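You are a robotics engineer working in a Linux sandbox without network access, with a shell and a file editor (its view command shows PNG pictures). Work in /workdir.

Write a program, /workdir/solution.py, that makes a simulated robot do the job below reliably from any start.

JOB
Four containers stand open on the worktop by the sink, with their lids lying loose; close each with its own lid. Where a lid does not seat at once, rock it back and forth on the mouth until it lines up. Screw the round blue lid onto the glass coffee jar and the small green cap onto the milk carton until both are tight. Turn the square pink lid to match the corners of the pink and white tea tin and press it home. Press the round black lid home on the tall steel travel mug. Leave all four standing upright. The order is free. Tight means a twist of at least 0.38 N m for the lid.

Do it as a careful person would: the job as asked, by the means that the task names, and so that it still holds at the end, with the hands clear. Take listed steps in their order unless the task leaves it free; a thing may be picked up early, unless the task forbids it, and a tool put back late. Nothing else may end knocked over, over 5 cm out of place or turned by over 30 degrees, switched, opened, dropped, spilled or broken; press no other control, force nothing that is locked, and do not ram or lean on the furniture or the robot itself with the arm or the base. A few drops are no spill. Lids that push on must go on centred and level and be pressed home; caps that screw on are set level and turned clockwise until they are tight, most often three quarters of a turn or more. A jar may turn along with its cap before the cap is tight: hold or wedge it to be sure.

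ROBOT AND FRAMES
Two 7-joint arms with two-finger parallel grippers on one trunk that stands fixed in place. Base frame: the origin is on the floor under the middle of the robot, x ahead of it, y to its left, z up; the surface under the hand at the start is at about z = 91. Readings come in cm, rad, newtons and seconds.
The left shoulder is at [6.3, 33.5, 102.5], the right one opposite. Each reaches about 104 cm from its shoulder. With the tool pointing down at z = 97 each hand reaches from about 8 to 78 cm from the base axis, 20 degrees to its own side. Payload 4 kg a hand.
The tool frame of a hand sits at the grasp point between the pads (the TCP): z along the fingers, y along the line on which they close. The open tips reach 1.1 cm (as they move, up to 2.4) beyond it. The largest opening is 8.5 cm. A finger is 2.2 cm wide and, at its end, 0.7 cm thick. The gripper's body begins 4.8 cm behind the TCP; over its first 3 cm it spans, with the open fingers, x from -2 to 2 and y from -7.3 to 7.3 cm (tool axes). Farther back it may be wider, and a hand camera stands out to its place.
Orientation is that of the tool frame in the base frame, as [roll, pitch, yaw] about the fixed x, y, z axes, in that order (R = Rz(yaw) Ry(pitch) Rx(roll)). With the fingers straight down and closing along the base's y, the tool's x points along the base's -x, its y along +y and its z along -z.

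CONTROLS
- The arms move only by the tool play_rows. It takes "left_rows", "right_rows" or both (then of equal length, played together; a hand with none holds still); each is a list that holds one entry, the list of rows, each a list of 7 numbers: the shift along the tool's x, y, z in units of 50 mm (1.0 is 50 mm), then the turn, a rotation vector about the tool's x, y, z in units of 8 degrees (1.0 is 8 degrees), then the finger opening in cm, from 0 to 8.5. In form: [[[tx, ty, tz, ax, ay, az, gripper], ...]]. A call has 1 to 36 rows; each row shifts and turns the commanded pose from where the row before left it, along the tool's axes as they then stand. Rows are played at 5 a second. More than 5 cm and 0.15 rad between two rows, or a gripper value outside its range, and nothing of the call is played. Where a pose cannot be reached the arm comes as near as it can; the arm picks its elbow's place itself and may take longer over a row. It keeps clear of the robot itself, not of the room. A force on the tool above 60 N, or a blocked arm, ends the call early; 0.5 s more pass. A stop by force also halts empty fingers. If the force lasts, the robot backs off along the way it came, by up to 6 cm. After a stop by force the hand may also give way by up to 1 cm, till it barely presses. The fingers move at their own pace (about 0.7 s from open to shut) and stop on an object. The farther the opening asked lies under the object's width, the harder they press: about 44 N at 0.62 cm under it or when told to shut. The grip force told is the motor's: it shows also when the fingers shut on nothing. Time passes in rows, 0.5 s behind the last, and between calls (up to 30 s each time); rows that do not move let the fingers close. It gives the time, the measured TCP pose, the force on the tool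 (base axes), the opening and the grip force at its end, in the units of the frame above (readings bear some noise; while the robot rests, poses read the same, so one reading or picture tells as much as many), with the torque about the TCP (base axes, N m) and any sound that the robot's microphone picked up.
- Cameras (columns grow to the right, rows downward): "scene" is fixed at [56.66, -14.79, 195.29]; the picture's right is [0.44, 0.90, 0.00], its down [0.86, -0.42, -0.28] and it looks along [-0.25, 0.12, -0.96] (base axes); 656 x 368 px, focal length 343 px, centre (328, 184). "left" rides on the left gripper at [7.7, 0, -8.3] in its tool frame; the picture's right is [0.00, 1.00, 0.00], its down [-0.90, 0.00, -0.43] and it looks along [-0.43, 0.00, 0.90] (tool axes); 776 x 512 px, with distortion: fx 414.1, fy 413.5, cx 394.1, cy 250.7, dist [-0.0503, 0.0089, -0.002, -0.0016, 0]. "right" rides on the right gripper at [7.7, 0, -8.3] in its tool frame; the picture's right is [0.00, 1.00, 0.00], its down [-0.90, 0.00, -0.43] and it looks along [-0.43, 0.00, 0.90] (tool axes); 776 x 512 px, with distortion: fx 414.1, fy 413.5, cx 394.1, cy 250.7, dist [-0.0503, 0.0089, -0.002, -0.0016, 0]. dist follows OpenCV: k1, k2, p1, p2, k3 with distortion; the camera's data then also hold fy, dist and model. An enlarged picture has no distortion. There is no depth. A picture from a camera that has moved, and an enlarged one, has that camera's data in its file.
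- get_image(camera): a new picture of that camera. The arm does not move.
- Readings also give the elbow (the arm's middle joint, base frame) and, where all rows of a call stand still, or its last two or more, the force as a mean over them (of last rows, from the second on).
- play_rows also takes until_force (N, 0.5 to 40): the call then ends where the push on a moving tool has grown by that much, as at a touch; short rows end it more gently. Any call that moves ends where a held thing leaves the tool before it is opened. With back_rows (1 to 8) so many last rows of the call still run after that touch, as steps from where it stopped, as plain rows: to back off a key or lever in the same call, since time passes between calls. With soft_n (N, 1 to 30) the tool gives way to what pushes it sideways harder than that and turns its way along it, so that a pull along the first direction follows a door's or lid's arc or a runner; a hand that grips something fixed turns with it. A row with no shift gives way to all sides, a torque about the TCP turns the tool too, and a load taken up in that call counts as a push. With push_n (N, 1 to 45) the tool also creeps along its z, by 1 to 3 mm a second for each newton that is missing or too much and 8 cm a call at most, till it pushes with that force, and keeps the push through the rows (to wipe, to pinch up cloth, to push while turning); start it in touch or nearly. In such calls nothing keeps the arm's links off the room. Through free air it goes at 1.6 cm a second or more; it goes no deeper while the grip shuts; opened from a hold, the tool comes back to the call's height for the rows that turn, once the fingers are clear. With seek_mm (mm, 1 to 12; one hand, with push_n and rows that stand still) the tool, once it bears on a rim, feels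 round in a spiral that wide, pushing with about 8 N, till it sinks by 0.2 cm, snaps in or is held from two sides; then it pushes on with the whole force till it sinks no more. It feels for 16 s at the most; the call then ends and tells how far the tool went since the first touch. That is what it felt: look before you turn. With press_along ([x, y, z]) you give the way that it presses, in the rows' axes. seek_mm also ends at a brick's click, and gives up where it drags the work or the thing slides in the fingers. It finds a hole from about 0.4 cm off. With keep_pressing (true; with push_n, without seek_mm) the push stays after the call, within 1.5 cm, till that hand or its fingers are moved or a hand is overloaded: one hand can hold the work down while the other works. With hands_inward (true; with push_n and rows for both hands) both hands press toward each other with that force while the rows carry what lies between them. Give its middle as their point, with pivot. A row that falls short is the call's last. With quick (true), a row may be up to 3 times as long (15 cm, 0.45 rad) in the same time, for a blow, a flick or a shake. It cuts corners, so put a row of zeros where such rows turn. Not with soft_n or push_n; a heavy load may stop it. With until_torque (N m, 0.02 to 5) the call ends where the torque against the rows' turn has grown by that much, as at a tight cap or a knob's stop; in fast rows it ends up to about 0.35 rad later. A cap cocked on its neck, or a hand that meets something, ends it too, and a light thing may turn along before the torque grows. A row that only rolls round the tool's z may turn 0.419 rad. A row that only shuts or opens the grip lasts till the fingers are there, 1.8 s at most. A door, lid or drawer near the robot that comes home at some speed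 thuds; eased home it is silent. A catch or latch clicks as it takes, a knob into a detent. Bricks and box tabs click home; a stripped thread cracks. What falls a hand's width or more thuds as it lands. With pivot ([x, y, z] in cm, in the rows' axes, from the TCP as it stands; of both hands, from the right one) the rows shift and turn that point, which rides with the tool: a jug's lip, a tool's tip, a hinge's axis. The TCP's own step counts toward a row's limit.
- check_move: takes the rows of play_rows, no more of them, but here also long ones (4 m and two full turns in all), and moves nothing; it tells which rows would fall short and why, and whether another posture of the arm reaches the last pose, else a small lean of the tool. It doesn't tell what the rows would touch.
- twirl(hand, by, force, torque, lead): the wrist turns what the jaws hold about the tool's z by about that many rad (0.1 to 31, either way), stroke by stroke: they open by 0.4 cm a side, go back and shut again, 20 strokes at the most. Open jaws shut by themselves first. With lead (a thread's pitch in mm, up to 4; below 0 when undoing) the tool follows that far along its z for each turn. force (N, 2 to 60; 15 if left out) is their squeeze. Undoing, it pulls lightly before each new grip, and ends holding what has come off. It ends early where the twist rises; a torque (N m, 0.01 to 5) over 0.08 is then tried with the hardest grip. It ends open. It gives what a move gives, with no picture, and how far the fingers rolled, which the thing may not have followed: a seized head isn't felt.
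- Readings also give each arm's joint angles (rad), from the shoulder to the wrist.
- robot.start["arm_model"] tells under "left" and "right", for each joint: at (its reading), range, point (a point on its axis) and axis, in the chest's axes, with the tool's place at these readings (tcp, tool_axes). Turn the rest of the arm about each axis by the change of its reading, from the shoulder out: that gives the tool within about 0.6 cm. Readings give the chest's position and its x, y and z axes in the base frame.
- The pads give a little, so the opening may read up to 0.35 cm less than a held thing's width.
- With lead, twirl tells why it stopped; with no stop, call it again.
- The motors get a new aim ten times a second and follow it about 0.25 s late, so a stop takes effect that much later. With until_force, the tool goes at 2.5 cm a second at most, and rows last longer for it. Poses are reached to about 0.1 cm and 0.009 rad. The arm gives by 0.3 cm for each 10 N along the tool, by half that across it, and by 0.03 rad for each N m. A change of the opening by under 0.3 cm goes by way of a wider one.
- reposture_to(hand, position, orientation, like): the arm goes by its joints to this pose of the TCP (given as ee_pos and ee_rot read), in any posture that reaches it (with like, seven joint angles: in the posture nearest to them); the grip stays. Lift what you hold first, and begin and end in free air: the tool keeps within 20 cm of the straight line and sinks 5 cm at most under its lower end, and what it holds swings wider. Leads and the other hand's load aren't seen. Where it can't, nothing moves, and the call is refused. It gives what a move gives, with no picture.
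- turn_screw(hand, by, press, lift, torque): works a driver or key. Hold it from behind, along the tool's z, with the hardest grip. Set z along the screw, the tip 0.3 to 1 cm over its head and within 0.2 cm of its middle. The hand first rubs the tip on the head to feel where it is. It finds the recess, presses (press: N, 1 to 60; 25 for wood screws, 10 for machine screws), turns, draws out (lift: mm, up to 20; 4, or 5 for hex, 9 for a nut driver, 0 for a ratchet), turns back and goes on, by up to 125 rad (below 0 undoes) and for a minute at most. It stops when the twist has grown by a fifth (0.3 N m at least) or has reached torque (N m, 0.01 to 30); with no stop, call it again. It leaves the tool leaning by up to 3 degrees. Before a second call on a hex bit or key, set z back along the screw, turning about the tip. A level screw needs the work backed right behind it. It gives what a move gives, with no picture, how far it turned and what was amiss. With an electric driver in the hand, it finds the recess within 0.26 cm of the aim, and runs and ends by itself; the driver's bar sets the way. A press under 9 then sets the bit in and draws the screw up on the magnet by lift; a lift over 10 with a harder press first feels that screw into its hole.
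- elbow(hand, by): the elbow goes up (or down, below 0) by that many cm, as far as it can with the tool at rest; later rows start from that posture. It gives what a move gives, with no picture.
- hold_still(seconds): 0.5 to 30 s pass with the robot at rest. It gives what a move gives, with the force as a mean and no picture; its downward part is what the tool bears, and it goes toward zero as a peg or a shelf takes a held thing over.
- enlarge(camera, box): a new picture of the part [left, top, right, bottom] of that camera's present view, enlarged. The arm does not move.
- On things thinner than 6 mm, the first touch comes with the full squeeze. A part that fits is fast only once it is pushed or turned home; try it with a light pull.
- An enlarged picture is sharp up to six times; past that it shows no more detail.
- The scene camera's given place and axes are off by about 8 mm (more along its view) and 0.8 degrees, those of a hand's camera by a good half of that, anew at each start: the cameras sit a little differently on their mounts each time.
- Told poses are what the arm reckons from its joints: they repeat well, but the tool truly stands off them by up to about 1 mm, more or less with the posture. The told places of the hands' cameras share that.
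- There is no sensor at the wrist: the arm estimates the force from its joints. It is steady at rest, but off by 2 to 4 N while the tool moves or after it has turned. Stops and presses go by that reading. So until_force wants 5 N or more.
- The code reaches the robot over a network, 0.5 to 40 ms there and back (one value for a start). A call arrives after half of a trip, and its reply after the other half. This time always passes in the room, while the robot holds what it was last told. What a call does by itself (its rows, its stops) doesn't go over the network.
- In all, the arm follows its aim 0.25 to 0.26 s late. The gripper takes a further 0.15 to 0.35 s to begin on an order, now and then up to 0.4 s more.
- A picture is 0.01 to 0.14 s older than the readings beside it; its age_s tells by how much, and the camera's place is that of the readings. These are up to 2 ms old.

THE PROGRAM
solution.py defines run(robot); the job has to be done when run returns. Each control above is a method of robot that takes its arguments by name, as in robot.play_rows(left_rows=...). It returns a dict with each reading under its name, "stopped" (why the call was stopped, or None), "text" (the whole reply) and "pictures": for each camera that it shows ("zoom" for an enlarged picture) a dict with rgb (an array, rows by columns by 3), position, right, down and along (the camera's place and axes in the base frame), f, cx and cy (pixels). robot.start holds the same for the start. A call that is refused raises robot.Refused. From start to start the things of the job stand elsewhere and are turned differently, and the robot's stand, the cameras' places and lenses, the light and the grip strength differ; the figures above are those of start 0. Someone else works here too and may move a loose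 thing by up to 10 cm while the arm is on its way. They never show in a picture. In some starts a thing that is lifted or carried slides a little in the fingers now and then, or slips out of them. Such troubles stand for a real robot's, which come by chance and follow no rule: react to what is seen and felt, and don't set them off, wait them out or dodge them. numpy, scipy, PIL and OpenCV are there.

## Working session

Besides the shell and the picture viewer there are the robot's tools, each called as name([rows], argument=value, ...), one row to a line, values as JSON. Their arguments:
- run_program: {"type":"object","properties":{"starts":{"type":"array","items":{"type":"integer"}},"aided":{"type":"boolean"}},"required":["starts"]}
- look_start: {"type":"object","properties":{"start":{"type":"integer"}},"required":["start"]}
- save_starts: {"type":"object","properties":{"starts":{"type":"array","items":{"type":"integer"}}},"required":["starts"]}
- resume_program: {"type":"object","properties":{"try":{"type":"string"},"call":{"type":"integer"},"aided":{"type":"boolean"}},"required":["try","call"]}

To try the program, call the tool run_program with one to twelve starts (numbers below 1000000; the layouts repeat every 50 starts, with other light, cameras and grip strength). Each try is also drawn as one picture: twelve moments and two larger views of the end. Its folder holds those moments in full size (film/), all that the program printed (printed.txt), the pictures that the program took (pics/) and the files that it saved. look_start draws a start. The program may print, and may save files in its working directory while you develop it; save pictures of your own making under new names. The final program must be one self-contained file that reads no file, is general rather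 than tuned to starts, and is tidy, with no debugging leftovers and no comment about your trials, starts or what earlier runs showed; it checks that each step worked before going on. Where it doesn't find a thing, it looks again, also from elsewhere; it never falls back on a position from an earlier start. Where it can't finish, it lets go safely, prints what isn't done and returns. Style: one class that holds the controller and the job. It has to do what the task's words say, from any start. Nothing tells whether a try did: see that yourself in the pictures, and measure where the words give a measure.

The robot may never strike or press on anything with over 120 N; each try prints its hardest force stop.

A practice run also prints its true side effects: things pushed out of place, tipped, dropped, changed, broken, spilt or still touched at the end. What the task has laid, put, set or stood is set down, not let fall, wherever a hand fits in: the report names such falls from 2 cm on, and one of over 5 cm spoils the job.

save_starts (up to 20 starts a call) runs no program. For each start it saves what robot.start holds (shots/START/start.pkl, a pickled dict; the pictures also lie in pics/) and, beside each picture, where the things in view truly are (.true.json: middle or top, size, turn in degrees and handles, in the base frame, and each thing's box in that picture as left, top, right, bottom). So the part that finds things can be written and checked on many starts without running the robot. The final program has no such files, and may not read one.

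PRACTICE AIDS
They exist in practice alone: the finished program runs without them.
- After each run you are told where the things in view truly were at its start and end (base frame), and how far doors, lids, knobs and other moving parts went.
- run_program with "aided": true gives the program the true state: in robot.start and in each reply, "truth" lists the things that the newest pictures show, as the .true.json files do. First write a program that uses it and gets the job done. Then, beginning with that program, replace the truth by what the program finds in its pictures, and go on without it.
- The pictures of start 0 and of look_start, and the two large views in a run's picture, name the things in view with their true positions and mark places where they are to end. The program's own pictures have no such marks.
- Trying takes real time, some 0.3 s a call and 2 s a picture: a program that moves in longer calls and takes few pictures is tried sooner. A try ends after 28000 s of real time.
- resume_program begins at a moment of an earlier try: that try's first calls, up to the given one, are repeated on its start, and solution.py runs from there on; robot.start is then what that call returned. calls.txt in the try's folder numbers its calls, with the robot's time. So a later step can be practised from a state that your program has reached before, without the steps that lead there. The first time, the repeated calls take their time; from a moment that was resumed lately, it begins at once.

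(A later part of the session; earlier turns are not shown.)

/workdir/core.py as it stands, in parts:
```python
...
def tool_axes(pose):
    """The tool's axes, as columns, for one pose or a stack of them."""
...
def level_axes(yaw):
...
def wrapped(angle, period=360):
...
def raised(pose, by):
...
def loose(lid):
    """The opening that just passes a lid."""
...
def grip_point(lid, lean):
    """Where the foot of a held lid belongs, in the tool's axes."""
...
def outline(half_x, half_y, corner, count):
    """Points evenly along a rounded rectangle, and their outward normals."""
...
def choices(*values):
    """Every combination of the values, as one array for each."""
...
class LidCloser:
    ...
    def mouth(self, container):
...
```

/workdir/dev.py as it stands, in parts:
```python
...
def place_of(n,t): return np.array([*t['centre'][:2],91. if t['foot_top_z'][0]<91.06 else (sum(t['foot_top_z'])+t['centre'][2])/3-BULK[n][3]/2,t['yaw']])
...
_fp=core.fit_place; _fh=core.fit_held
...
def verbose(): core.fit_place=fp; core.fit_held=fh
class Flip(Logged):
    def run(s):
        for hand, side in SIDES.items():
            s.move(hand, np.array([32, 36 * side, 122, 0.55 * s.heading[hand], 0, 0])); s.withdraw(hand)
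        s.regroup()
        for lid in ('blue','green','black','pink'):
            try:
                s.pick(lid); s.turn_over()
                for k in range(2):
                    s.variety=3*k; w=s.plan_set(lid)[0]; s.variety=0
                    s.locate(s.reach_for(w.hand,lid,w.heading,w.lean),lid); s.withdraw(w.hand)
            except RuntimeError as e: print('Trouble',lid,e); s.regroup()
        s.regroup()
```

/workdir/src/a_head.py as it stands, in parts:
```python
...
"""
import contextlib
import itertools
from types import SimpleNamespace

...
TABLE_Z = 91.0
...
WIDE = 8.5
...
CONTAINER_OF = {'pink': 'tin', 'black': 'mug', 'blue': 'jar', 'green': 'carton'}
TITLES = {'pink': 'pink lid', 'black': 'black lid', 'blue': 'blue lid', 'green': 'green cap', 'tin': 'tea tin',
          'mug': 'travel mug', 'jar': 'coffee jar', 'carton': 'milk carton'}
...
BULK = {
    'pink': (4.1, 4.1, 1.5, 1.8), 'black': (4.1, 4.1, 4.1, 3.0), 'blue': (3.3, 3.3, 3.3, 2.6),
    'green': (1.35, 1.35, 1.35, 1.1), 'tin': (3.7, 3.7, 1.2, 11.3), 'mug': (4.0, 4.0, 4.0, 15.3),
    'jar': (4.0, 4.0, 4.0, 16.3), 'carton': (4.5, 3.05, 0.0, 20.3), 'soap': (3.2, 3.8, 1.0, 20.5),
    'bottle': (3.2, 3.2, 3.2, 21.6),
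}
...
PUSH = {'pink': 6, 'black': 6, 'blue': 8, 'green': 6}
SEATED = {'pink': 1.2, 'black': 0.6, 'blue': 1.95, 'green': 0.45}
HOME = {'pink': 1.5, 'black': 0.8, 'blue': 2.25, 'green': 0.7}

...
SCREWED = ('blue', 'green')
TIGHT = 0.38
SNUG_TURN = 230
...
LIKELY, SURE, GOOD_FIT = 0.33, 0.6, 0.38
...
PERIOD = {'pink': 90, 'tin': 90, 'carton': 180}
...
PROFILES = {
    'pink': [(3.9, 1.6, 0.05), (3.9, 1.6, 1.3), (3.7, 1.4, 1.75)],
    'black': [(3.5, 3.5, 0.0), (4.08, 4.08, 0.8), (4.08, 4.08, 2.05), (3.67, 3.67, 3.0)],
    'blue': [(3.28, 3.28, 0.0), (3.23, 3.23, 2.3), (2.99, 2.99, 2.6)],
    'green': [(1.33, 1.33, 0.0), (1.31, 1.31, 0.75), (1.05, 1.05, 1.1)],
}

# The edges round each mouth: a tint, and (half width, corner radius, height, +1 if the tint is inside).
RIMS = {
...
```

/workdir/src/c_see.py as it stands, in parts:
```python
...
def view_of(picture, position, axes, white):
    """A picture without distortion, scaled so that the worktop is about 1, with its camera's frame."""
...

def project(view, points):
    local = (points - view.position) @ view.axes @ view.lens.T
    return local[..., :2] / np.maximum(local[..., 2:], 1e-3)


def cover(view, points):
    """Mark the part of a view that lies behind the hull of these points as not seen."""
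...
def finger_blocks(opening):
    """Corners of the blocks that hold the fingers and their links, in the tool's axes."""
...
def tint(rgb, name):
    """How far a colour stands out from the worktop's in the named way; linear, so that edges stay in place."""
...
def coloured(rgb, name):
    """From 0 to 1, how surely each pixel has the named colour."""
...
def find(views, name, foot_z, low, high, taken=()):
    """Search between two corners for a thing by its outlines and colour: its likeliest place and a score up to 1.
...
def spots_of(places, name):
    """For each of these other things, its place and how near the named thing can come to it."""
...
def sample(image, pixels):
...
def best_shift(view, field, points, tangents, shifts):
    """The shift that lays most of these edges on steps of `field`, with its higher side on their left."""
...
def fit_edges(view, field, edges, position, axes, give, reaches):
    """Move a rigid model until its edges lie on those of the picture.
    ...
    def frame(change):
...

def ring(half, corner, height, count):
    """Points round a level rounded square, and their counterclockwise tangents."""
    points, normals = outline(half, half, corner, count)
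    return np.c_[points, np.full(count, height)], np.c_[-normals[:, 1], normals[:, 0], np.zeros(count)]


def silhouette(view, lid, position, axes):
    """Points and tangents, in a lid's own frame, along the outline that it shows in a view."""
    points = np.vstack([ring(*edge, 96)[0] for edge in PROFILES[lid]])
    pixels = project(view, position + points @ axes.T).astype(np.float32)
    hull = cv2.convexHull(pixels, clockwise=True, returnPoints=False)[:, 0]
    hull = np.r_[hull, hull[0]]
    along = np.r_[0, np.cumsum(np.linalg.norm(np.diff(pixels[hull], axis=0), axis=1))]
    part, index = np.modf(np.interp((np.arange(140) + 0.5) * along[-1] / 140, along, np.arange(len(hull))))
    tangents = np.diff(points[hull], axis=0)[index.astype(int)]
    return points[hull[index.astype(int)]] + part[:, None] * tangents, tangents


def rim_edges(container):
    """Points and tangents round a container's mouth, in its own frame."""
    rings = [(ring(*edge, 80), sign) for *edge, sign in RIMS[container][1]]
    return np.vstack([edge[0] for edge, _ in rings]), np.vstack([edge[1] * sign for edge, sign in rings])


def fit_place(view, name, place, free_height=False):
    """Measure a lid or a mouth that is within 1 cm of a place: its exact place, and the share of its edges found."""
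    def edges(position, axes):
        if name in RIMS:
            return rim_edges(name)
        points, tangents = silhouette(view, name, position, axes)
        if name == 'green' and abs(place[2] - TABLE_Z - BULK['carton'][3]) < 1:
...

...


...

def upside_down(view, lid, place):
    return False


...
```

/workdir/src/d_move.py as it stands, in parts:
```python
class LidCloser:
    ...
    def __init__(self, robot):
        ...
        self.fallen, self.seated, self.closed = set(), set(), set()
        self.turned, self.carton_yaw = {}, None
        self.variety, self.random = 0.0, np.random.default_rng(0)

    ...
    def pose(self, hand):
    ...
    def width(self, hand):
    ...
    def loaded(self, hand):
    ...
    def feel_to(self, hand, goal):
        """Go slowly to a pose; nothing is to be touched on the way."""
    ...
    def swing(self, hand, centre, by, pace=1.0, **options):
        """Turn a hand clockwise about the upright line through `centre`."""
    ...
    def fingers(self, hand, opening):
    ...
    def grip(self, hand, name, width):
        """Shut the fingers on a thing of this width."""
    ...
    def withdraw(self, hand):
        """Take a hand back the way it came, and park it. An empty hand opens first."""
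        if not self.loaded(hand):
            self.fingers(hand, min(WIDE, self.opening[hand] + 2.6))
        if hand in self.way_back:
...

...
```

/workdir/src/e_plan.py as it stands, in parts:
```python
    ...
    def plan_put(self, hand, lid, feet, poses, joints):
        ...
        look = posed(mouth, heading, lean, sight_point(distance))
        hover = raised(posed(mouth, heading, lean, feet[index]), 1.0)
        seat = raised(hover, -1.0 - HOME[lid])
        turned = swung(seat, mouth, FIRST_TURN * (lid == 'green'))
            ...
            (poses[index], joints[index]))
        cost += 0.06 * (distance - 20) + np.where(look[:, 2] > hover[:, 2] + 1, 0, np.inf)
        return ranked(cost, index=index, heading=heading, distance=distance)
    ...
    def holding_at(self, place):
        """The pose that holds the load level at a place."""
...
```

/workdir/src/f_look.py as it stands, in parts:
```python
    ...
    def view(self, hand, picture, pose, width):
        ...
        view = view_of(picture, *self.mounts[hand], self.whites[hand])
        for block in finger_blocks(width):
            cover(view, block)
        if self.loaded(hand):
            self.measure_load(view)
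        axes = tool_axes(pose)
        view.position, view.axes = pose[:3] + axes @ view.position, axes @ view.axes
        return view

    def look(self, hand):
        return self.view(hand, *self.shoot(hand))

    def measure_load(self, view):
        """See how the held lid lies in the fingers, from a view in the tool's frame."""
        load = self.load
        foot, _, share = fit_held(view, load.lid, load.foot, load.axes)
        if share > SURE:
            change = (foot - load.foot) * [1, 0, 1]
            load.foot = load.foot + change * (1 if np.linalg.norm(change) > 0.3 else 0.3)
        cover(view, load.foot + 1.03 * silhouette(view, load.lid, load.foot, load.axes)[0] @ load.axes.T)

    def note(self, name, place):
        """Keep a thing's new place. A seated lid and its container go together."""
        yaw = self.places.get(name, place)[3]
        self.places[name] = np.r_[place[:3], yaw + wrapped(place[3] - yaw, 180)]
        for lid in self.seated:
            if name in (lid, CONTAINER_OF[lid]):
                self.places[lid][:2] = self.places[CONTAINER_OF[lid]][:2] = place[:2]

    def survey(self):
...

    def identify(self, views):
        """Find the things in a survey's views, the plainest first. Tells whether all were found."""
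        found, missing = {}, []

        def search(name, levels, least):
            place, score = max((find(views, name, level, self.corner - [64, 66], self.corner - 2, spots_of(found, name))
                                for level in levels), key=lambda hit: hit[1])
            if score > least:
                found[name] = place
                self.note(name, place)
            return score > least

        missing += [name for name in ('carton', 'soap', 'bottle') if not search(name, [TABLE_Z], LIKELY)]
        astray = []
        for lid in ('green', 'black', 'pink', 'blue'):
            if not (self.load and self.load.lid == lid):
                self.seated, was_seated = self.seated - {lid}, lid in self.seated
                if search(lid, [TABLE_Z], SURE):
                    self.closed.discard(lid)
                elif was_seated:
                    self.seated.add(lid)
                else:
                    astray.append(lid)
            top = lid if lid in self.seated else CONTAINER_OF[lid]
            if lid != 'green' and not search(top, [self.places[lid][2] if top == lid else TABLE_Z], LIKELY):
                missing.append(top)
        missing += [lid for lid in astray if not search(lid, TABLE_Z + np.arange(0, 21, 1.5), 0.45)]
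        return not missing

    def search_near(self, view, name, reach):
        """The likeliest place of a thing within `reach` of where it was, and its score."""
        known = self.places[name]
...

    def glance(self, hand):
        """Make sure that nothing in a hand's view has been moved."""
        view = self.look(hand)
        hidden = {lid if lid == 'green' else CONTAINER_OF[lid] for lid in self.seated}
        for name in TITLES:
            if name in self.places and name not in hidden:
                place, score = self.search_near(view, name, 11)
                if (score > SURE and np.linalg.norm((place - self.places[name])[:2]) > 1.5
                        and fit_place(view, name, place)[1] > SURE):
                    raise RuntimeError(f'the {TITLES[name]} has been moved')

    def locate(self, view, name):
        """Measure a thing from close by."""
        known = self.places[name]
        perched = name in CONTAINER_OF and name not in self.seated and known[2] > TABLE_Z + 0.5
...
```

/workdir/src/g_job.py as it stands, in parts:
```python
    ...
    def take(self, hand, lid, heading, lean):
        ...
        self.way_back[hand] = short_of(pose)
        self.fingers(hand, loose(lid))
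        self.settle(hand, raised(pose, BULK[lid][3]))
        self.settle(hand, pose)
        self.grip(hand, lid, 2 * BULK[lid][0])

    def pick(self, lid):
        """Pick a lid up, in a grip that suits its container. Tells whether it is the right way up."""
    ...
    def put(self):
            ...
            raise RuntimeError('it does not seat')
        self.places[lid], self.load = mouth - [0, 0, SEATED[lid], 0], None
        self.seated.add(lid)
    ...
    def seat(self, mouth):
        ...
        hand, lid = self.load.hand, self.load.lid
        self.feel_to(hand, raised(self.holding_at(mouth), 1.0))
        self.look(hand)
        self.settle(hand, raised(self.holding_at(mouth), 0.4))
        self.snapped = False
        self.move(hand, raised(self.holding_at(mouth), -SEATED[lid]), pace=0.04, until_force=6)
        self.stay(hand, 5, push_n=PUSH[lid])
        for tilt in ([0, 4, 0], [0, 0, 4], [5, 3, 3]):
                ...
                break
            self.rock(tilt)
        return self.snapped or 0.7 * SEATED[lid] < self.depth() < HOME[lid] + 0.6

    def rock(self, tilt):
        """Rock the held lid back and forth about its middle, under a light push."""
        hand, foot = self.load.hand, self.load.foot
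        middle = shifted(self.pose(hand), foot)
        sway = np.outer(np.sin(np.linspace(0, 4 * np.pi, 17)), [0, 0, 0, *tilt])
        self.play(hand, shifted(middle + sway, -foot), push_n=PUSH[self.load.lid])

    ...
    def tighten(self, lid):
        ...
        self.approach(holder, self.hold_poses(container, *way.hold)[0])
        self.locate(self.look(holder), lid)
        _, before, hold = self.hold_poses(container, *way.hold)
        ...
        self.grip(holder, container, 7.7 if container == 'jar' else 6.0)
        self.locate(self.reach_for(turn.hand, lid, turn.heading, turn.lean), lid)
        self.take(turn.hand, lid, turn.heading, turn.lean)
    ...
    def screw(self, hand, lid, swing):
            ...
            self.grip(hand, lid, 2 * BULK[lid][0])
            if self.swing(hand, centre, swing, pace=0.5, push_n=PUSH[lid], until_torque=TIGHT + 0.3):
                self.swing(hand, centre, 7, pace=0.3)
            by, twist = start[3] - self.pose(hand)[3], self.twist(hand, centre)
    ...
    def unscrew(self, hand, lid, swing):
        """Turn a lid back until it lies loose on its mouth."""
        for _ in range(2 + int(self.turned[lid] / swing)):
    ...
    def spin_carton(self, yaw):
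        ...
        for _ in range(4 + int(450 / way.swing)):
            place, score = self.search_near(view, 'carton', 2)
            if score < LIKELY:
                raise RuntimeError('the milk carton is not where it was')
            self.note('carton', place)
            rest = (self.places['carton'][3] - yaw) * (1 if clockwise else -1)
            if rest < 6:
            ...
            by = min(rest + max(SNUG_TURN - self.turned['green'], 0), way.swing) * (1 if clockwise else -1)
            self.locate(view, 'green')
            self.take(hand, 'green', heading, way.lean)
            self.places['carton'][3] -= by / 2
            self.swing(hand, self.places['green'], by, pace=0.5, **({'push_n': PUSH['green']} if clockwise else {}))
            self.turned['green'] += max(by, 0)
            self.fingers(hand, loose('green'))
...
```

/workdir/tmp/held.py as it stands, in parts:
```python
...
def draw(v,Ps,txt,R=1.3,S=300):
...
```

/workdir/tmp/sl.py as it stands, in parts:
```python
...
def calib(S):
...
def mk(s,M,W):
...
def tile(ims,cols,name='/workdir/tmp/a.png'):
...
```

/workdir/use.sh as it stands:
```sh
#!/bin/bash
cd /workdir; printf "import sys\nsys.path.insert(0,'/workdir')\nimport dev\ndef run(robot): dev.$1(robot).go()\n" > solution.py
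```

View /workdir/tmp/a.png

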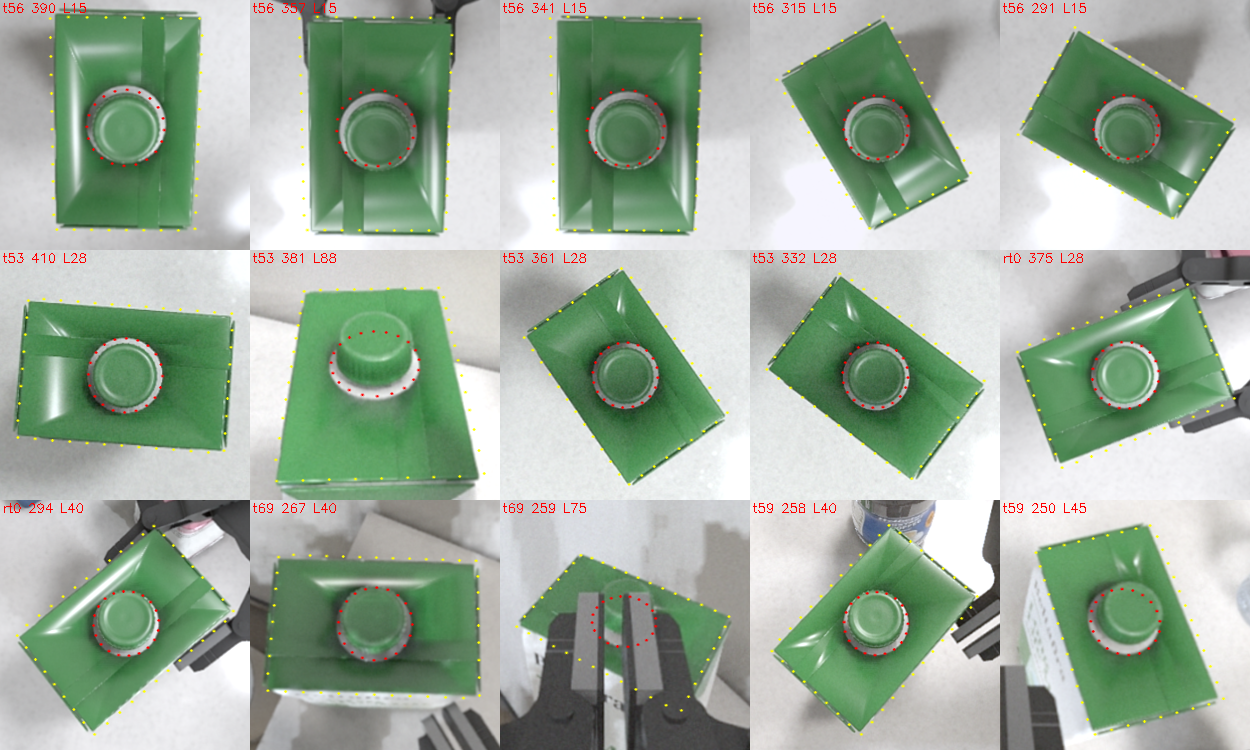

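```bash
cd /workdir && python - <<'E'
p='src/a_head.py'; s=open(p).read()
a=s.index("# The edges round each mouth")
s=s[:a]+'''# The edges round each mouth: a tint, and (half length, half width, corner radius, height, +1 if the tint is inside).
RIMS = {
    'tin': ('black', [(3.58, 3.58, 1.25, 11.3, 1)]),
    'mug': ('black', [(3.58, 3.58, 3.58, 15.2, 1)]),
    'jar': ('black', [(2.97, 2.97, 2.97, 16.2, 1), (2.7, 2.7, 2.7, 16.2, -1), (2.62, 2.62, 2.62, 13.1, 1)]),
    'carton': ('green', [(1.59, 1.59, 1.59, 19.3, -1), (4.35, 2.92, 0.1, 19.2, 1)]),
}
'''
s=s.replace("'blue': [(3.28, 3.28, 0.0), (3.23, 3.23, 2.3), (2.99, 2.99, 2.6)]","'blue': [(3.25, 3.25, 0.0), (3.24, 3.24, 2.3), (2.99, 2.99, 2.6)]")
open(p,'w').write(s)
p='src/c_see.py'; s=open(p).read()
a=s.index("def ring("); b=s.index("def silhouette(")
s=s[:a]+'''def ring(half_x, half_y, corner, height, count=80):
    """Points round a level rounded rectangle, and their counterclockwise tangents."""
    points, normals = outline(half_x, half_y, corner, count)
    return np.c_[points, np.full(count, height)], np.c_[-normals[:, 1], normals[:, 0], np.zeros(count)]


def hull_points(name, place):
    """Points round the foot and the top of a thing at a place."""
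    *size, height = BULK[name]
    return place[:3] + np.vstack([ring(*size, level)[0] for level in (0, height)]) @ level_axes(place[3]).T


'''+s[b:]
s=s.replace("[ring(*edge, 96)[0] for edge in PROFILES[lid]]","[ring(edge[0], *edge, 96)[0] for edge in PROFILES[lid]]").replace("ring(*edge, 80), sign","ring(*edge), sign")
a=s.index("def fit_place("); b=s.index("def upside_down(")
s=s[:a]+'''def fit_place(view, name, place, free_height=False, colour=None):
    """Measure a lid or a mouth that is within 1 cm of a place: its exact place, and the share of its edges found."""
    def edges(position, axes):
        return rim_edges(name) if name in RIMS else silhouette(view, name, position, axes)

    field, fits = tint(view.rgb, colour or (RIMS[name][0] if name in RIMS else name)), []
    shifts = choices(np.arange(-1, 1.01, 0.08), np.arange(-1, 1.01, 0.08),
                     np.arange(-1.2, 0.7, 0.3) if free_height else [0]).T
    give = np.array([1, 1, 1 if free_height else 0.001, 0.01, 0.01, 10 if name in PERIOD else 0.01])
    for yaw in place[3] + np.array([0, -7, 7] if name in PERIOD else [0]):
        axes = level_axes(yaw)
        points, tangents = edges(place[:3], axes)
        start = place[:3] + best_shift(view, field, place[:3] + points @ axes.T, tangents @ axes.T, shifts)
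        position, axes, share = fit_edges(view, field, edges, start, axes, give, (4, 3, 2))
        fits.append((np.r_[position, np.degrees(np.arctan2(axes[1, 0], axes[0, 0]))], share))
    return max(fits, key=lambda fit: fit[1])


def capped(views, mouth):
    """Whether the carton's white spout is covered by the green cap."""
    pixels = [project(view, mouth[:3] + ring(1, 1, 1, 0)[0]) for view in views]
    return sum((sample(view.clear, at) * (sample(coloured(view.rgb, 'green'), at) - 0.5)).sum()
               for view, at in zip(views, pixels)) > 0


'''+s[b:]
s=s.replace('''def project(view, points):''','''def reframed(view, origin, axes):
    """A view as seen from a frame in which its present frame has this origin and these axes."""
    return SimpleNamespace(rgb=view.rgb, lens=view.lens, position=origin + axes @ view.position,
                           axes=axes @ view.axes, clear=view.clear)


def project(view, points):''')
open(p,'w').write(s)

p='src/f_look.py'; s=open(p).read()
a=s.index("        for block in finger_blocks(width):"); b=s.index("    def look(self")
s=s[:a]+'''        if self.loaded(hand):
            self.measure_load(view)
            cover(view, self.load.foot + hull_points(self.load.lid, np.zeros(4)) @ self.load.axes.T)
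        for block in finger_blocks(width):
            cover(view, block)
        return reframed(view, pose[:3], tool_axes(pose))

'''+s[b:]
a=s.index("    def measure_load("); b=s.index("    def note(")
s=s[:a]+'''    def measure_load(self, view):
        """See whether the held lid has slid, from a view in the tool's frame.

        The cap looks black in the hand's shadow, and it is too small for its distance to be told.
        """
        load, small = self.load, self.load.lid == 'green'
        slide, share = fit_place(reframed(view, -load.foot @ load.axes, load.axes.T), load.lid, np.zeros(4),
                                 free_height=not small, colour='black' if small else None)
        if share > 0.5:
            slide = slide[:3] * [1, 0, 1]
            load.foot = load.foot + load.axes @ slide * (1 if np.linalg.norm(slide) > 0.22 else 0.3)

    def showing(self, lid):
        """Which of a seated lid and its container is plain to see from above."""
        return 'carton' if lid == 'green' else lid

'''+s[b:]
a=s.index("    def identify("); b=s.index("    def search_near(")
s=s[:a]+'''    def identify(self, views):
        """Find the things in a survey's views, the plainest first. Tells whether all were found."""
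        def search(name, levels, least):
            place, score = max((find(views, name, level, self.corner - [64, 66], self.corner - 2, spots_of(found, name))
                                for level in levels), key=lambda hit: hit[1])
            if score > least:
                found[name] = place
                self.note(name, place)
            return score > least

        found = {}
        hits = [search(name, [TABLE_Z], LIKELY) for name in ('carton', 'soap', 'bottle')]
        for lid in ('black', 'pink', 'blue'):
            if lid in self.seated and search(lid, [self.places[lid][2]], SURE):
                continue
            if lid not in self.closed:
                self.seated.discard(lid)
            hits.append(lid not in self.closed and search(CONTAINER_OF[lid], [TABLE_Z], LIKELY))
        if 'carton' in found and capped(views, self.mouth('carton')):
            found['green'] = self.places['green'] = self.mouth('carton') - [0, 0, SEATED['green'], 0]
        elif 'carton' in found and 'green' not in self.closed:
            self.seated.discard('green')
        views = copy.deepcopy(views)
        for view, name in itertools.product(views, {*found, *(CONTAINER_OF[lid] for lid in self.seated)}):
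            cover(view, hull_points(name, self.places[name]))
        for lid in CONTAINER_OF:
            if lid not in found and lid not in self.seated and not (self.load and self.load.lid == lid):
                hits.append(search(lid, [TABLE_Z], SURE) or search(lid, TABLE_Z + np.arange(0, 21, 1.5), LIKELY))
        return all(hits)

'''+s[b:]
a=s.index("    def glance("); b=s.index("    def locate(")
s=s[:a]+'''    def glance(self, hand):
        """Make sure that nothing shows in a hand's view where it was not before."""
        view = self.look(hand)
        for lid, container in CONTAINER_OF.items():
            for name in ({self.showing(lid)} if lid in self.seated else {lid, container}) & set(self.places):
                place, score = self.search_near(view, name, 11)
                whole = sample(view.clear, project(view, place[:3] + ring(*BULK[name])[0])).mean() > 0.9
                if (whole and np.linalg.norm((place - self.places[name])[:2]) > 1.5 and self.alarms.count(name) < 2
                        and score > max(SURE, self.search_near(view, name, 0.7)[1] + 0.25)
                        and fit_place(view, name, place)[1] > 0.5):
                    self.alarms.append(name)
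                    raise RuntimeError(f'the {TITLES[name]} has been moved')

'''+s[b:]
open(p,'w').write(s)
p='src/a_head.py'; s=open(p).read(); s=s.replace("import contextlib\n","import contextlib\nimport copy\n"); open(p,'w').write(s)
p='src/d_move.py'; s=open(p).read(); s=s.replace("self.turned, self.carton_yaw = {}, None","self.turned, self.carton_yaw, self.alarms = {}, None, []"); open(p,'w').write(s)
E
./build.sh; cat > tmp/fine.py <<'E'
import sys; sys.path.insert(0,'/workdir/tmp')
from held import *
from collections import defaultdict
R=defaultdict(list); ims=defaultdict(list); only=sys.argv[2].split(',') if len(sys.argv)>2 and sys.argv[2]!='all' else [*TITLES,'held']
for d in sorted(sum([glob.glob('runs/'+a+'*') for a in sys.argv[1].split(',')],[])):
    S=load(d); M,W=calib(S)
    for k,s in enumerate(S):
        if not s['places'] or 'survey' in s['tag']: continue
        v=mk(s,M,W); T={n:place_of(n,t) for n,t in s['T'].items()}; L=s['load']; pic,p,w=s['shot']; A=tool_axes(p)
        if L:
            m=M[s['cam']]; u=view_of(pic,m[0],m[1],W[s['cam']]); l=L['lid']; f=(T[l][:3]-p[:3])@A*[1,0,1]; ax=L['axes']
            if 'held' in only and l in s['fresh'] and np.linalg.norm((T[l]-T[CONTAINER_OF[l]])[:2])>1 and s['T'][l]['tilt']<20:
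                sm=l=='green'; off=np.array([.3,0,0 if sm else .8]); u=reframed(u,-f@ax-off,ax.T); q,sh=fit_place(u,l,np.zeros(4),not sm,'black' if sm else None)
                R['held '+l].append((d[-3:],s['n'],np.r_[q[:3]+off,q[3],sh]))
            cover(v,p[:3]+(f+hull_points(l,np.zeros(4))@ax.T)@A.T)
        for n in TITLES:
            if n not in s['fresh'] or (L and n==L['lid']) or n not in only: continue
            top=T[n][:3]+[0,0,BULK[n][3]]; px=project(v,top); dist=np.linalg.norm(top-v.position)
            if abs(px[0]-390)>70 or not 40<px[1]<450 or dist>33 or sample(v.clear,px[None])[0]<1: continue
            on=any(np.linalg.norm((T[l]-T[n])[:2])<2 for l in CONTAINER_OF)
            if n in RIMS and on and (n!='carton' or L or w<8) or n=='green' and T[n][2]>92: continue
            q,sh=fit_place(v,n,T[n]+[.4,-.3,0,4],n not in RIMS and 'z' in sys.argv); e=level_axes(p[3]).T@(q-T[n])[:3]
            key=n+(' on' if T[n][2]>92 or n=='carton' and on else '')+(' inv' if s['T'][n]['tilt']>90 else ''); R[key].append((d[-3:],s['n'],np.r_[e,wrapped(q[3]-T[n][3],90)*(n in PERIOD),sh]))
            P=rim_edges(n)[0] if n in RIMS else silhouette(v,n,q[:3],level_axes(q[3]))[0]
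            ims['rim' if n in RIMS else 'lid'].append((sh,draw(v,[q[:3]+P@level_axes(q[3]).T],f"{d[-3:]} {s['n']} {e} {sh:.2f}")))
for k,r in sorted(R.items()):
    E=np.array([x[2] for x in r]); print(f'{k:12}',len(r),'mean',E.mean(0),'sd',E.std(0)[:4],'max',abs(E[:,:4]).max(0),'minshare',np.sort(E[:,4])[:3])
    if 'v' in sys.argv:
        for x in r: print('    ',*x)
for k,i in ims.items(): tile([x[1] for x in sorted(i,key=lambda x:x[0])[:8]],4,f'/workdir/tmp/{k}.png')
E
python tmp/fine.py 014,015,016 carton,jar > tmp/o1.txt & python tmp/fine.py 015,016 held > tmp/o2.txt; wait; cat tmp/o1.txt tmp/o2.txt
```

```text
1361 core.pyTraceback (most recent call last):
  File "/workdir/tmp/fine.py", line 2, in <module>
    from held import *
  File "/workdir/tmp/held.py", line 2, in <module>
    from sl import *
  File "/workdir/tmp/sl.py", line 4, in <module>
    from dev import place_of
  File "/workdir/dev.py", line 68, in <module>
    _fp=core.fit_place; _fh=core.fit_held
                            ^^^^^^^^^^^^^
AttributeError: module 'core' has no attribute 'fit_held'
Traceback (most recent call last):
  File "/workdir/tmp/fine.py", line 2, in <module>
    from held import *
  File "/workdir/tmp/held.py", line 2, in <module>
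    from sl import *
  File "/workdir/tmp/sl.py", line 4, in <module>
    from dev import place_of
  File "/workdir/dev.py", line 68, in <module>
    _fp=core.fit_place; _fh=core.fit_held
                            ^^^^^^^^^^^^^
AttributeError: module 'core' has no attribute 'fit_held'
```

```bash
cd /workdir && python - <<'E'
s=open('dev.py').read()
a=s.index("_fp=core"); b=s.index("class Flip")
s=s[:a]+'''_fp=core.fit_place
def fp(v,n,p,*a,**k):
    r=_fp(v,n,p,*a,**k); print('HELD' if k else 'FIT',n,round(r[1],2),r[0]); return r
def verbose(): core.fit_place=fp
'''+s[b:]
open('dev.py','w').write(s)
E
python tmp/fine.py 014,015,016 carton,jar > tmp/o1.txt & python tmp/fine.py 015,016 held > tmp/o2.txt; wait; cat tmp/o1.txt tmp/o2.txt
```

```text
carton       24 mean [-0.05 -0.01 -0.   -0.11  0.75] sd [0.06 0.05 0.   0.47] max [0.13 0.13 0.   1.12] minshare [0.59 0.59 0.62]
carton on    44 mean [-0.05 -0.01 -0.   -0.16  0.64] sd [0.09 0.05 0.   0.75] max [0.22 0.13 0.   1.98] minshare [0.46 0.51 0.52]
jar          24 mean [ 0.05 -0.01  0.    0.    0.72] sd [0.07 0.05 0.   0.  ] max [0.18 0.14 0.   0.  ] minshare [0.54 0.62 0.64]
held black   20 mean [-0.01  0.01 -0.03  0.    0.68] sd [0.03 0.01 0.06 0.  ] max [0.08 0.02 0.18 0.  ] minshare [0.58 0.6  0.6 ]
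held blue    20 mean [-0.05 -0.   -0.   -0.    0.71] sd [0.04 0.02 0.07 0.  ] max [0.14 0.04 0.14 0.  ] minshare [0.64 0.66 0.66]
held green   19 mean [-0.01  0.01 -0.   -0.    0.8 ] sd [0.06 0.01 0.   0.  ] max [0.14 0.02 0.   0.  ] minshare [0.59 0.63 0.66]
held pink    18 mean [-0.03  0.    0.03 -0.02  0.73] sd [0.05 0.03 0.06 0.18] max [0.16 0.07 0.12 0.38] minshare [0.65 0.68 0.69]
```

```bash
cd /workdir && cat > cl.sh <<'E'
#!/bin/bash
# cl.sh run from to [exclude]: log between call numbers
f=$(ls -d /workdir/runs/*$1 | tail -1)/log.txt
awk -v a=$2 -v b=$3 '$1+0>=a{f=1} $1+0>b{exit} f' $f | grep -v "shoot\|JOINTS\|twist [lr]${4:+\|$4}" | sed 's/close\///; s/tighten\///; s/feel_to\/move//; s/  */ /g; s/\[ /[/g; s/, /,/g; s/the torque grew by the amount asked/TORQUE/' | cut -c1-${W:-230}
E
chmod +x cl.sh; ./cl.sh 016_start0 286 325; ./cl.sh 016_start0 378 393;  ./cl.sh 016_start56 360 372
```

```text
286 518.6 r [50.79 -20.42 106.99 89.7 61.88 0.23] F [-0.1,-2.1,-0.1] T [0.17,0.04,0.09] w 8.52 
287 520.3 settle/ r [50.81 -17.53 107.05 90.15 62.28 0.04] F [1.2,0.8,0.5] T [0.02,0.07,0.11] w 8.52 
288 521.8 grip/fingers r [50.84 -17.57 107.09 90.33 62.28 -0.04] F [2.0,-0.3,1.9] T [-0.08,-0.1,0.1] w 5.92 
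289 526.1 reach_for/approach/move l [47.38 -12.17 120. -37.47 39.88 -0.07] F [-0.2,-0.2,-0.5] T [-0.13,-0.19,-0.23] w 8.52 carton[50.8,-14.5,101.1]y92t0z91.0 
292 528.5 reach_for/approach/ l [47.52 -12.04 119.39 -37.87 39.94 -0.07] F [1.2,-1.3,-0.7] T [0.08,0.02,0.06] w 8.52 
FIT green 0.66
NOTE locate green [50.79 -14.46 110.85 45. ] err [-0.01 0.04 0.07 0. ]
295 531.5 take/fingers l [47.52 -12.05 119.4 -37.89 39.94 -0.02] F [0.6,-1.4,-1.0] T [0.06,-0.04,0.07] w 4.12 
296 534.3 take/settle/ l [50.05 -13.86 114.67 -37.39 39.88 0.03] F [-0.2,-0.5,1.8] T [-0.02,0.14,0.08] w 4.12 
297 535.4 take/settle/ l [50.07 -13.94 113.63 -37.39 39.88 0.03] F [0.1,1.3,-1.0] T [-0.08,-0.07,-0.16] w 4.12 
298 536.1 take/settle l [49.95 -13.89 113.6 -37.39 39.88 0.03] F [-0.5,2.1,0.0] T [-0.11,-0.02,-0.18] w 4.12 
299 536.8 take/settle l [50.09 -13.85 113.64 -37.39 39.88 0.03] F [-0.5,1.6,0.3] T [0.01,-0.03,-0.13] w 4.12 
300 537.5 take/settle l [50.09 -13.86 113.62 -37.39 39.88 0.03] F [-0.2,1.6,0.9] T [0.02,0.06,-0.12] w 4.12 
301 538.9 take/grip/fingers l [50.01 -13.88 113.73 -37.36 40.34 -0.07] F [0.5,1.1,3.3] T [0.0,0.13,-0.17] w 2.72 
302 544.0 screw/swing l [51.14 -13.55 113.63 -112.17 40.28 0.02] F [3.6,2.1,5.4] T [-0.28,0.22,-0.01] w 2.72 carton[50.8,-14.5,101.2]y92t0z91.0 green[50.8,-14.5,111.3]y-72t0z110.7 
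TWIST -0.09 {'pink': 0,'black': 0,'blue': 267,'green': 50}
304 546.8 screw/fingers l [51.15 -13.54 113.62 -112.36 40.39 0.07] F [1.7,3.6,-0.4] T [-0.26,0.18,-0.01] w 4.08 carton[50.8,-14.5,101.1]y92t0z91.0 
TWIST -0.07 {'pink': 0,'black': 0,'blue': 267,'green': 125}
306 550.8 screw l [49.96 -13.83 113.36 -37.36 40.28 0.33] F [-0.7,1.1,0.2] T [0.01,-0.26,-0.13] w 4.08 
307 552.1 screw/grip/fingers l [49.97 -13.82 113.38 -37.36 40.28 0.33] F [-0.5,1.8,-0.2] T [-0.01,-0.29,-0.12] w 2.72 
308 557.2 screw/swing l [51.18 -13.47 113.31 -112.38 40.68 0.37] F [2.6,3.0,7.1] T [-0.09,0.03,0.08] w 2.72 carton[50.8,-14.5,101.2]y92t0z91.0 green[50.8,-14.5,111.2]y-147t0z110.6 
TWIST 0.03 {'pink': 0,'black': 0,'blue': 267,'green': 125}
310 560.1 screw/fingers l [51.19 -13.46 113.31 -112.42 40.68 0.33] F [1.9,1.7,0.2] T [0.02,0.18,-0.09] w 4.08 carton[50.8,-14.5,101.1]y92t0z91.0 green[50.8,-14.5,111.2]y-146t0z110.6 
TWIST -0.1 {'pink': 0,'black': 0,'blue': 267,'green': 200}
312 564.4 screw l [49.92 -14.01 113.32 -37.24 39.99 0.07] F [-2.4,0.6,-1.8] T [-0.19,-0.39,0.01] w 4.08 
313 566.0 screw/grip/fingers l [49.99 -13.92 113.35 -37.17 39.99 0.16] F [1.5,3.4,-1.0] T [-0.19,-0.12,-0.14] w 2.72 carton[50.8,-14.5,101.2]y92t0z91.0 green[50.8,-14.5,111.2]y-147t0z110.6 
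314 571.0 screw/swing l [51.15 -13.52 113.25 -109.09 40.39 0.2 ] F [2.2,0.5,-1.0] T [-0.15,0.31,-0.16] w 2.72 carton[50.8,-14.5,101.2]y91t0z91.0 green[50.8,-14.5,111.1]y143t0z110.6 ['stopped in row 23 (left hand): TORQUE; ']
315 572.7 screw/swing l [51.31 -13.53 113.25 -114.97 40.51 0.16] F [3.6,2.8,-1.9] T [-0.2,0.34,0.45] w 2.72 carton[50.9,-14.5,101.2]y90t0z91.0 green[50.9,-14.5,111.1]y140t0z110.6 
TWIST 0.49 {'pink': 0,'black': 0,'blue': 267,'green': 200}
317 575.2 screw/fingers l [51.27 -13.64 113.27 -116.06 40.28 0.16] F [1.9,2.6,-2.2] T [-0.4,0.3,-0.02] w 4.08 carton[50.9,-14.5,101.1]y91t0z91.0 green[50.9,-14.5,111.1]y142t0z110.5 
TWIST -0.01 {'pink': 0,'black': 0,'blue': 267,'green': 277}
319 579.6 screw l [49.95 -13.88 113.7 -37.22 40.51 -0.24] F [-0.9,0.8,-1.1] T [0.1,-0.36,-0.1] w 4.08 
320 581.0 screw/grip/fingers l [49.97 -13.86 113.7 -37.22 40.51 -0.24] F [0.3,0.2,-0.1] T [0.28,-0.22,-0.06] w 2.64 carton[50.8,-14.5,101.2]y91t0z91.0 
321 587.2 screw/swing l [50.97 -13.52 114.16 -112.4 40.68 0.02] F [1.9,4.1,7.2] T [-0.15,0.13,0.03] w 1.48 carton[50.9,-14.5,101.1]y90t0z91.0 green[50.9,-14.5,111.1]y141t0z110.5 
TWIST 0.05 {'pink': 0,'black': 0,'blue': 267,'green': 277}
323 590.3 screw/fingers l [50.97 -13.51 114.17 -112.4 40.79 0.02] F [2.6,2.3,-1.9] T [-0.09,0.3,-0.11] w 4.08 green[50.9,-14.5,111.1]y142t0z110.5 
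TWIST -0.15 {'pink': 0,'black': 0,'blue': 267,'green': 352}
325 594.5 screw l [50.11 -13.92 113.24 -37.29 40.11 0.29] F [-0.6,-1.4,0.0] T [0.22,-0.3,0.18] w 4.08 carton[50.9,-14.5,101.1]y91t0z91.0 
378 690.0 take/settle/ l [50.69 -14.2 113.64 -22.27 27.79 -0.28] F [-1.1,-1.4,3.1] T [0.37,-0.04,0.24] w 4.12 
379 690.8 take/settle l [50.65 -14.22 113.69 -22.27 27.79 -0.28] F [-0.1,-1.9,1.8] T [0.41,0.0,0.18] w 4.12 
380 692.1 take/grip/fingers l [50.64 -14.28 113.71 -22.32 27.79 -0.38] F [-1.1,-0.9,2.2] T [0.15,-0.05,0.16] w 2.72 
381 694.5 screw/swing l [50.73 -14.04 113.72 -36.56 27.9 -0.33] F [0.2,-0.4,3.3] T [0.22,0.18,0.23] w 2.68 carton[51.1,-14.4,101.2]y87t1z91.0 green[51.2,-14.4,111.1]y138t1z110.5 ['stopped in row 6 (left hand): TORQUE; ']
382 696.2 screw/swing l [50.8 -13.98 113.7 -42.35 27.79 -0.33] F [0.4,0.5,1.1] T [0.13,0.24,0.71] w 2.72 carton[51.2,-14.5,101.2]y86t1z91.0 green[51.3,-14.5,111.1]y136t1z110.6 
TWIST 0.69 {'pink': 0,'black': 0,'blue': 267,'green': 365}
384 698.6 screw/fingers l [50.77 -14.03 113.69 -43.55 28.02 -0.33] F [-0.7,0.6,1.3] T [-0.05,-0.04,0.02] w 4.16 carton[51.2,-14.5,101.2]y87t0z91.0 green[51.2,-14.5,111.1]y138t0z110.6 
TWIST -0.0 {'pink': 0,'black': 0,'blue': 267,'green': 385}
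386 701.2 screw l [50.65 -14.25 113.7 -22.28 27.68 -0.54] F [1.2,-0.8,0.7] T [0.13,0.17,-0.12] w 4.16 
387 702.7 clear/withdraw/fingers l [50.63 -14.25 113.78 -22.28 27.68 -0.54] F [0.7,-2.2,-1.1] T [0.24,-0.01,0.03] w 6.76 
388 704.4 clear/withdraw/move l [48.41 -13.34 120.12 -22.86 27.9 0.33] F [1.0,-2.3,1.0] T [0.35,0.22,0.19] w 6.76 
389 708.6 clear/withdraw/move l [27.79 49.91 123.69 0.25 10.2 -0.2 ] F [2.2,-3.4,0.3] T [0.49,0.22,0.03] w 8.52 
390 709.9 clear/withdraw/fingers r [51.04 -17.7 107.04 88.73 75. 0.01] F [-1.2,-0.4,0.9] T [-0.29,0.03,-0.25] w 7.47 carton[51.1,-14.5,101.1]y87t0z91.0 green[51.1,-14.5,111.1]y138t0z110.5 
391 711.2 clear/withdraw/move r [50.97 -20.73 106.98 90.03 75. 0.01] F [-1.5,-0.4,-3.0] T [0.22,0.01,-0.2] w 7.47 
392 713.1 clear/withdraw/move r [50.98 -20.69 120.03 89.98 74.89 -0.02] F [-2.4,-1.5,-1.9] T [0.15,-0.08,-0.31] w 7.47 
393 717.0 clear/withdraw/move r [28.02 -50. 124.07 -0.25 9.68 0.2 ] F [-2.7,1.0,0.8] T [-0.55,-0.49,0.02] w 8.52 
360 649.3 take/settle/ r [47.33 1.02 113.61 89.87 15.01 -0.09] F [0.5,0.2,-0.7] T [0.07,0.34,-0.2] w 4.12 
361 650.6 take/grip/fingers r [47.31 1.03 113.64 89.99 15.01 -0.09] F [0.2,-0.1,-0.2] T [0.05,0.32,-0.15] w 2.73 
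362 660.5 screw/swing r [46.96 1.43 113.59 -28.82 15.18 -0.2 ] F [-1.6,-0.9,7.0] T [-0.24,0.39,0.01] w 2.73 carton[47.2,1.4,101.1]y88t0z91.0 green[47.2,1.4,111.1]y118t0z110.5 
TWIST 0.08 {'pink': 0,'black': 0,'blue': 278,'green': 326}
364 663.4 screw/fingers r [46.95 1.43 113.58 -28.85 15.18 -0.31] F [0.5,1.1,-0.5] T [-0.19,0.15,-0.56] w 4.07 carton[47.2,1.3,101.2]y89t0z91.0 green[47.2,1.3,111.1]y119t0z110.5 
TWIST -0.64 {'pink': 0,'black': 0,'blue': 278,'green': 445}
366 668.6 screw r [47.4 1.09 113.01 88.94 15.13 0.48] F [-2.1,1.8,-0.7] T [-0.14,-0.25,-0.28] w 4.07 
367 669.9 clear/withdraw/fingers r [47.37 1.08 113.09 88.95 15.13 0.31] F [-2.0,2.0,-0.6] T [-0.24,-0.05,-0.28] w 6.68 
368 671.8 clear/withdraw/move r [47.37 -0.31 120.49 89.87 14.84 -0.09] F [-0.8,1.7,-0.7] T [-0.3,-0.02,-0.42] w 6.68 
369 675.3 clear/withdraw/move r [28.11 -50.03 123.94 0.08 10.03 0.43] F [-0.2,2.4,-0.5] T [-0.28,0.33,-0.51] w 8.53 carton[47.2,1.4,101.1]y89t0z91.0 green[47.2,1.4,111.1]y119t0z110.5 
370 677.1 clear/withdraw r [28.01 -49.97 124.02 0.19 10.08 -0.2 ] F [0.8,0.9,-1.4] T [-0.18,0.29,-0.52] w 8.53 carton[47.2,1.4,101.2]y89t0z91.0 
371 678.4 clear/withdraw/fingers l [47.23 4.54 101.02 -89.82 88.24 -0.02] F [0.6,-0.5,-1.3] T [-0.07,-0.07,-0.2] w 7.39 carton[47.2,1.4,101.1]y89t0z91.0 
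372 679.7 clear/withdraw/move l [47.23 7.55 100.98 -90.1 87.67 -0.12] F [-1.0,-0.4,-1.3] T [-0.04,-0.18,0.03] w 7.39 
```

```bash
cd /workdir && python - <<'E'
def sub(p,*pairs):
    s=open(p).read()
    for a,b in pairs:
        assert s.count(a)==1,(p,a,s.count(a)); s=s.replace(a,b)
    open(p,'w').write(s)
open('/workdir/ed.py','w').write('''def sub(p,*pairs):
    p='/workdir/'+p; s=open(p).read()
    for a,b in pairs:
        assert s.count(a)==1,(p,a,s.count(a)); s=s.replace(a,b)
    open(p,'w').write(s)
def between(p,a,b,new):
    p='/workdir/'+p; s=open(p).read(); i=s.index(a); j=s.index(b,i+1) if b else len(s); open(p,'w').write(s[:i]+new+s[j:])
''')
sub('src/a_head.py',("'blue': 2.25, 'green': 0.7}","'blue': 2.15, 'green': 0.75}"))
sub('src/d_move.py',('''        """Take a hand back the way it came, and park it. An empty hand opens first."""
        if not self.loaded(hand):
            self.fingers(hand, min(WIDE, self.opening[hand] + 2.6))''','''        """Take a hand back the way it came, and park it. It lets go of anything but a lid that it carries."""
        if not self.loaded(hand) and self.opening[hand] < self.width(hand) - 0.3:
            self.fingers(hand, min(WIDE, self.width(hand) + 2.6))'''))
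sub('src/e_plan.py',("feet[index]), 1.0)","feet[index]), 1.5)"),("raised(hover, -1.0 - HOME","raised(hover, -1.5 - HOME"),("hover[:, 2] + 1, 0","hover[:, 2] + 0.5, 0"))
sub('src/f_look.py',("""            found['green'] = self.places['green'] = self.mouth('carton') - [0, 0, SEATED['green'], 0]
""","""            self.places['green'] = self.mouth('carton') - [0, 0, HOME['green'], 0]
            self.seated.add('green')
"""))
sub('src/d_move.py',("self.turned, self.carton_yaw, self.alarms = {}, None, []","self.turned, self.carton_yaw, self.alarms = dict.fromkeys(SCREWED, 0), None, []"))
sub('src/g_job.py',
("mouth - [0, 0, SEATED[lid], 0], None","mouth - [0, 0, HOME[lid], 0], None"),
("""        self.feel_to(hand, raised(self.holding_at(mouth), 1.0))
        self.look(hand)
""","""        self.feel_to(hand, raised(self.holding_at(mouth), 1.5))
"""),
("self.rock(tilt)","self.rock(hand, lid, self.load.foot, tilt)"),
('''    def rock(self, tilt):
        """Rock the held lid back and forth about its middle, under a light push."""
        hand, foot = self.load.hand, self.load.foot
''','''    def rock(self, hand, lid, foot, tilt):
        """Rock a gripped lid back and forth about its foot, under a light push."""
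'''),("push_n=PUSH[self.load.lid])","push_n=PUSH[lid])"),
("self.locate(self.look(holder), lid)","self.locate(self.look(holder), self.showing(lid))"),
("turn.heading, turn.lean), lid)","turn.heading, turn.lean), self.showing(lid))"),
("""            if self.swing(hand, centre, swing, pace=0.5, push_n=PUSH[lid], until_torque=TIGHT + 0.3):
""","""            by = np.clip(SNUG_TURN + 55 - self.turned[lid], 18 if last > TIGHT / 2 else 35, swing)
            if self.swing(hand, centre, by, pace=0.5, push_n=PUSH[lid], until_torque=TIGHT + 0.3):
"""),
('''        """Turn a lid back until it lies loose on its mouth."""''','''        """Turn a lid back until it lies loose on its mouth, and rock it level."""'''),
("""            self.fingers(hand, loose(lid))
        self.seated.discard(lid)

""","""            self.fingers(hand, loose(lid))
        self.turned[lid] = 0
        self.grip(hand, lid, 2 * BULK[lid][0])
        self.rock(hand, lid, grip_point(lid, self.pose(hand)[4]), [0, 4, 3])

"""),
("""            place, score = self.search_near(view, 'carton', 2)
            if score < LIKELY:
                raise RuntimeError('the milk carton is not where it was')
            self.note('carton', place)
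""","""            self.locate(view, 'carton')
"""),
("""            self.locate(view, 'green')
""",""),
("self.turned['green'] += max(by, 0)","self.turned['green'] = min(self.turned['green'] + abs(by), SNUG_TURN)"),
)
E
./build.sh; ./use.sh Flip
```

```text
1359 core.py
```

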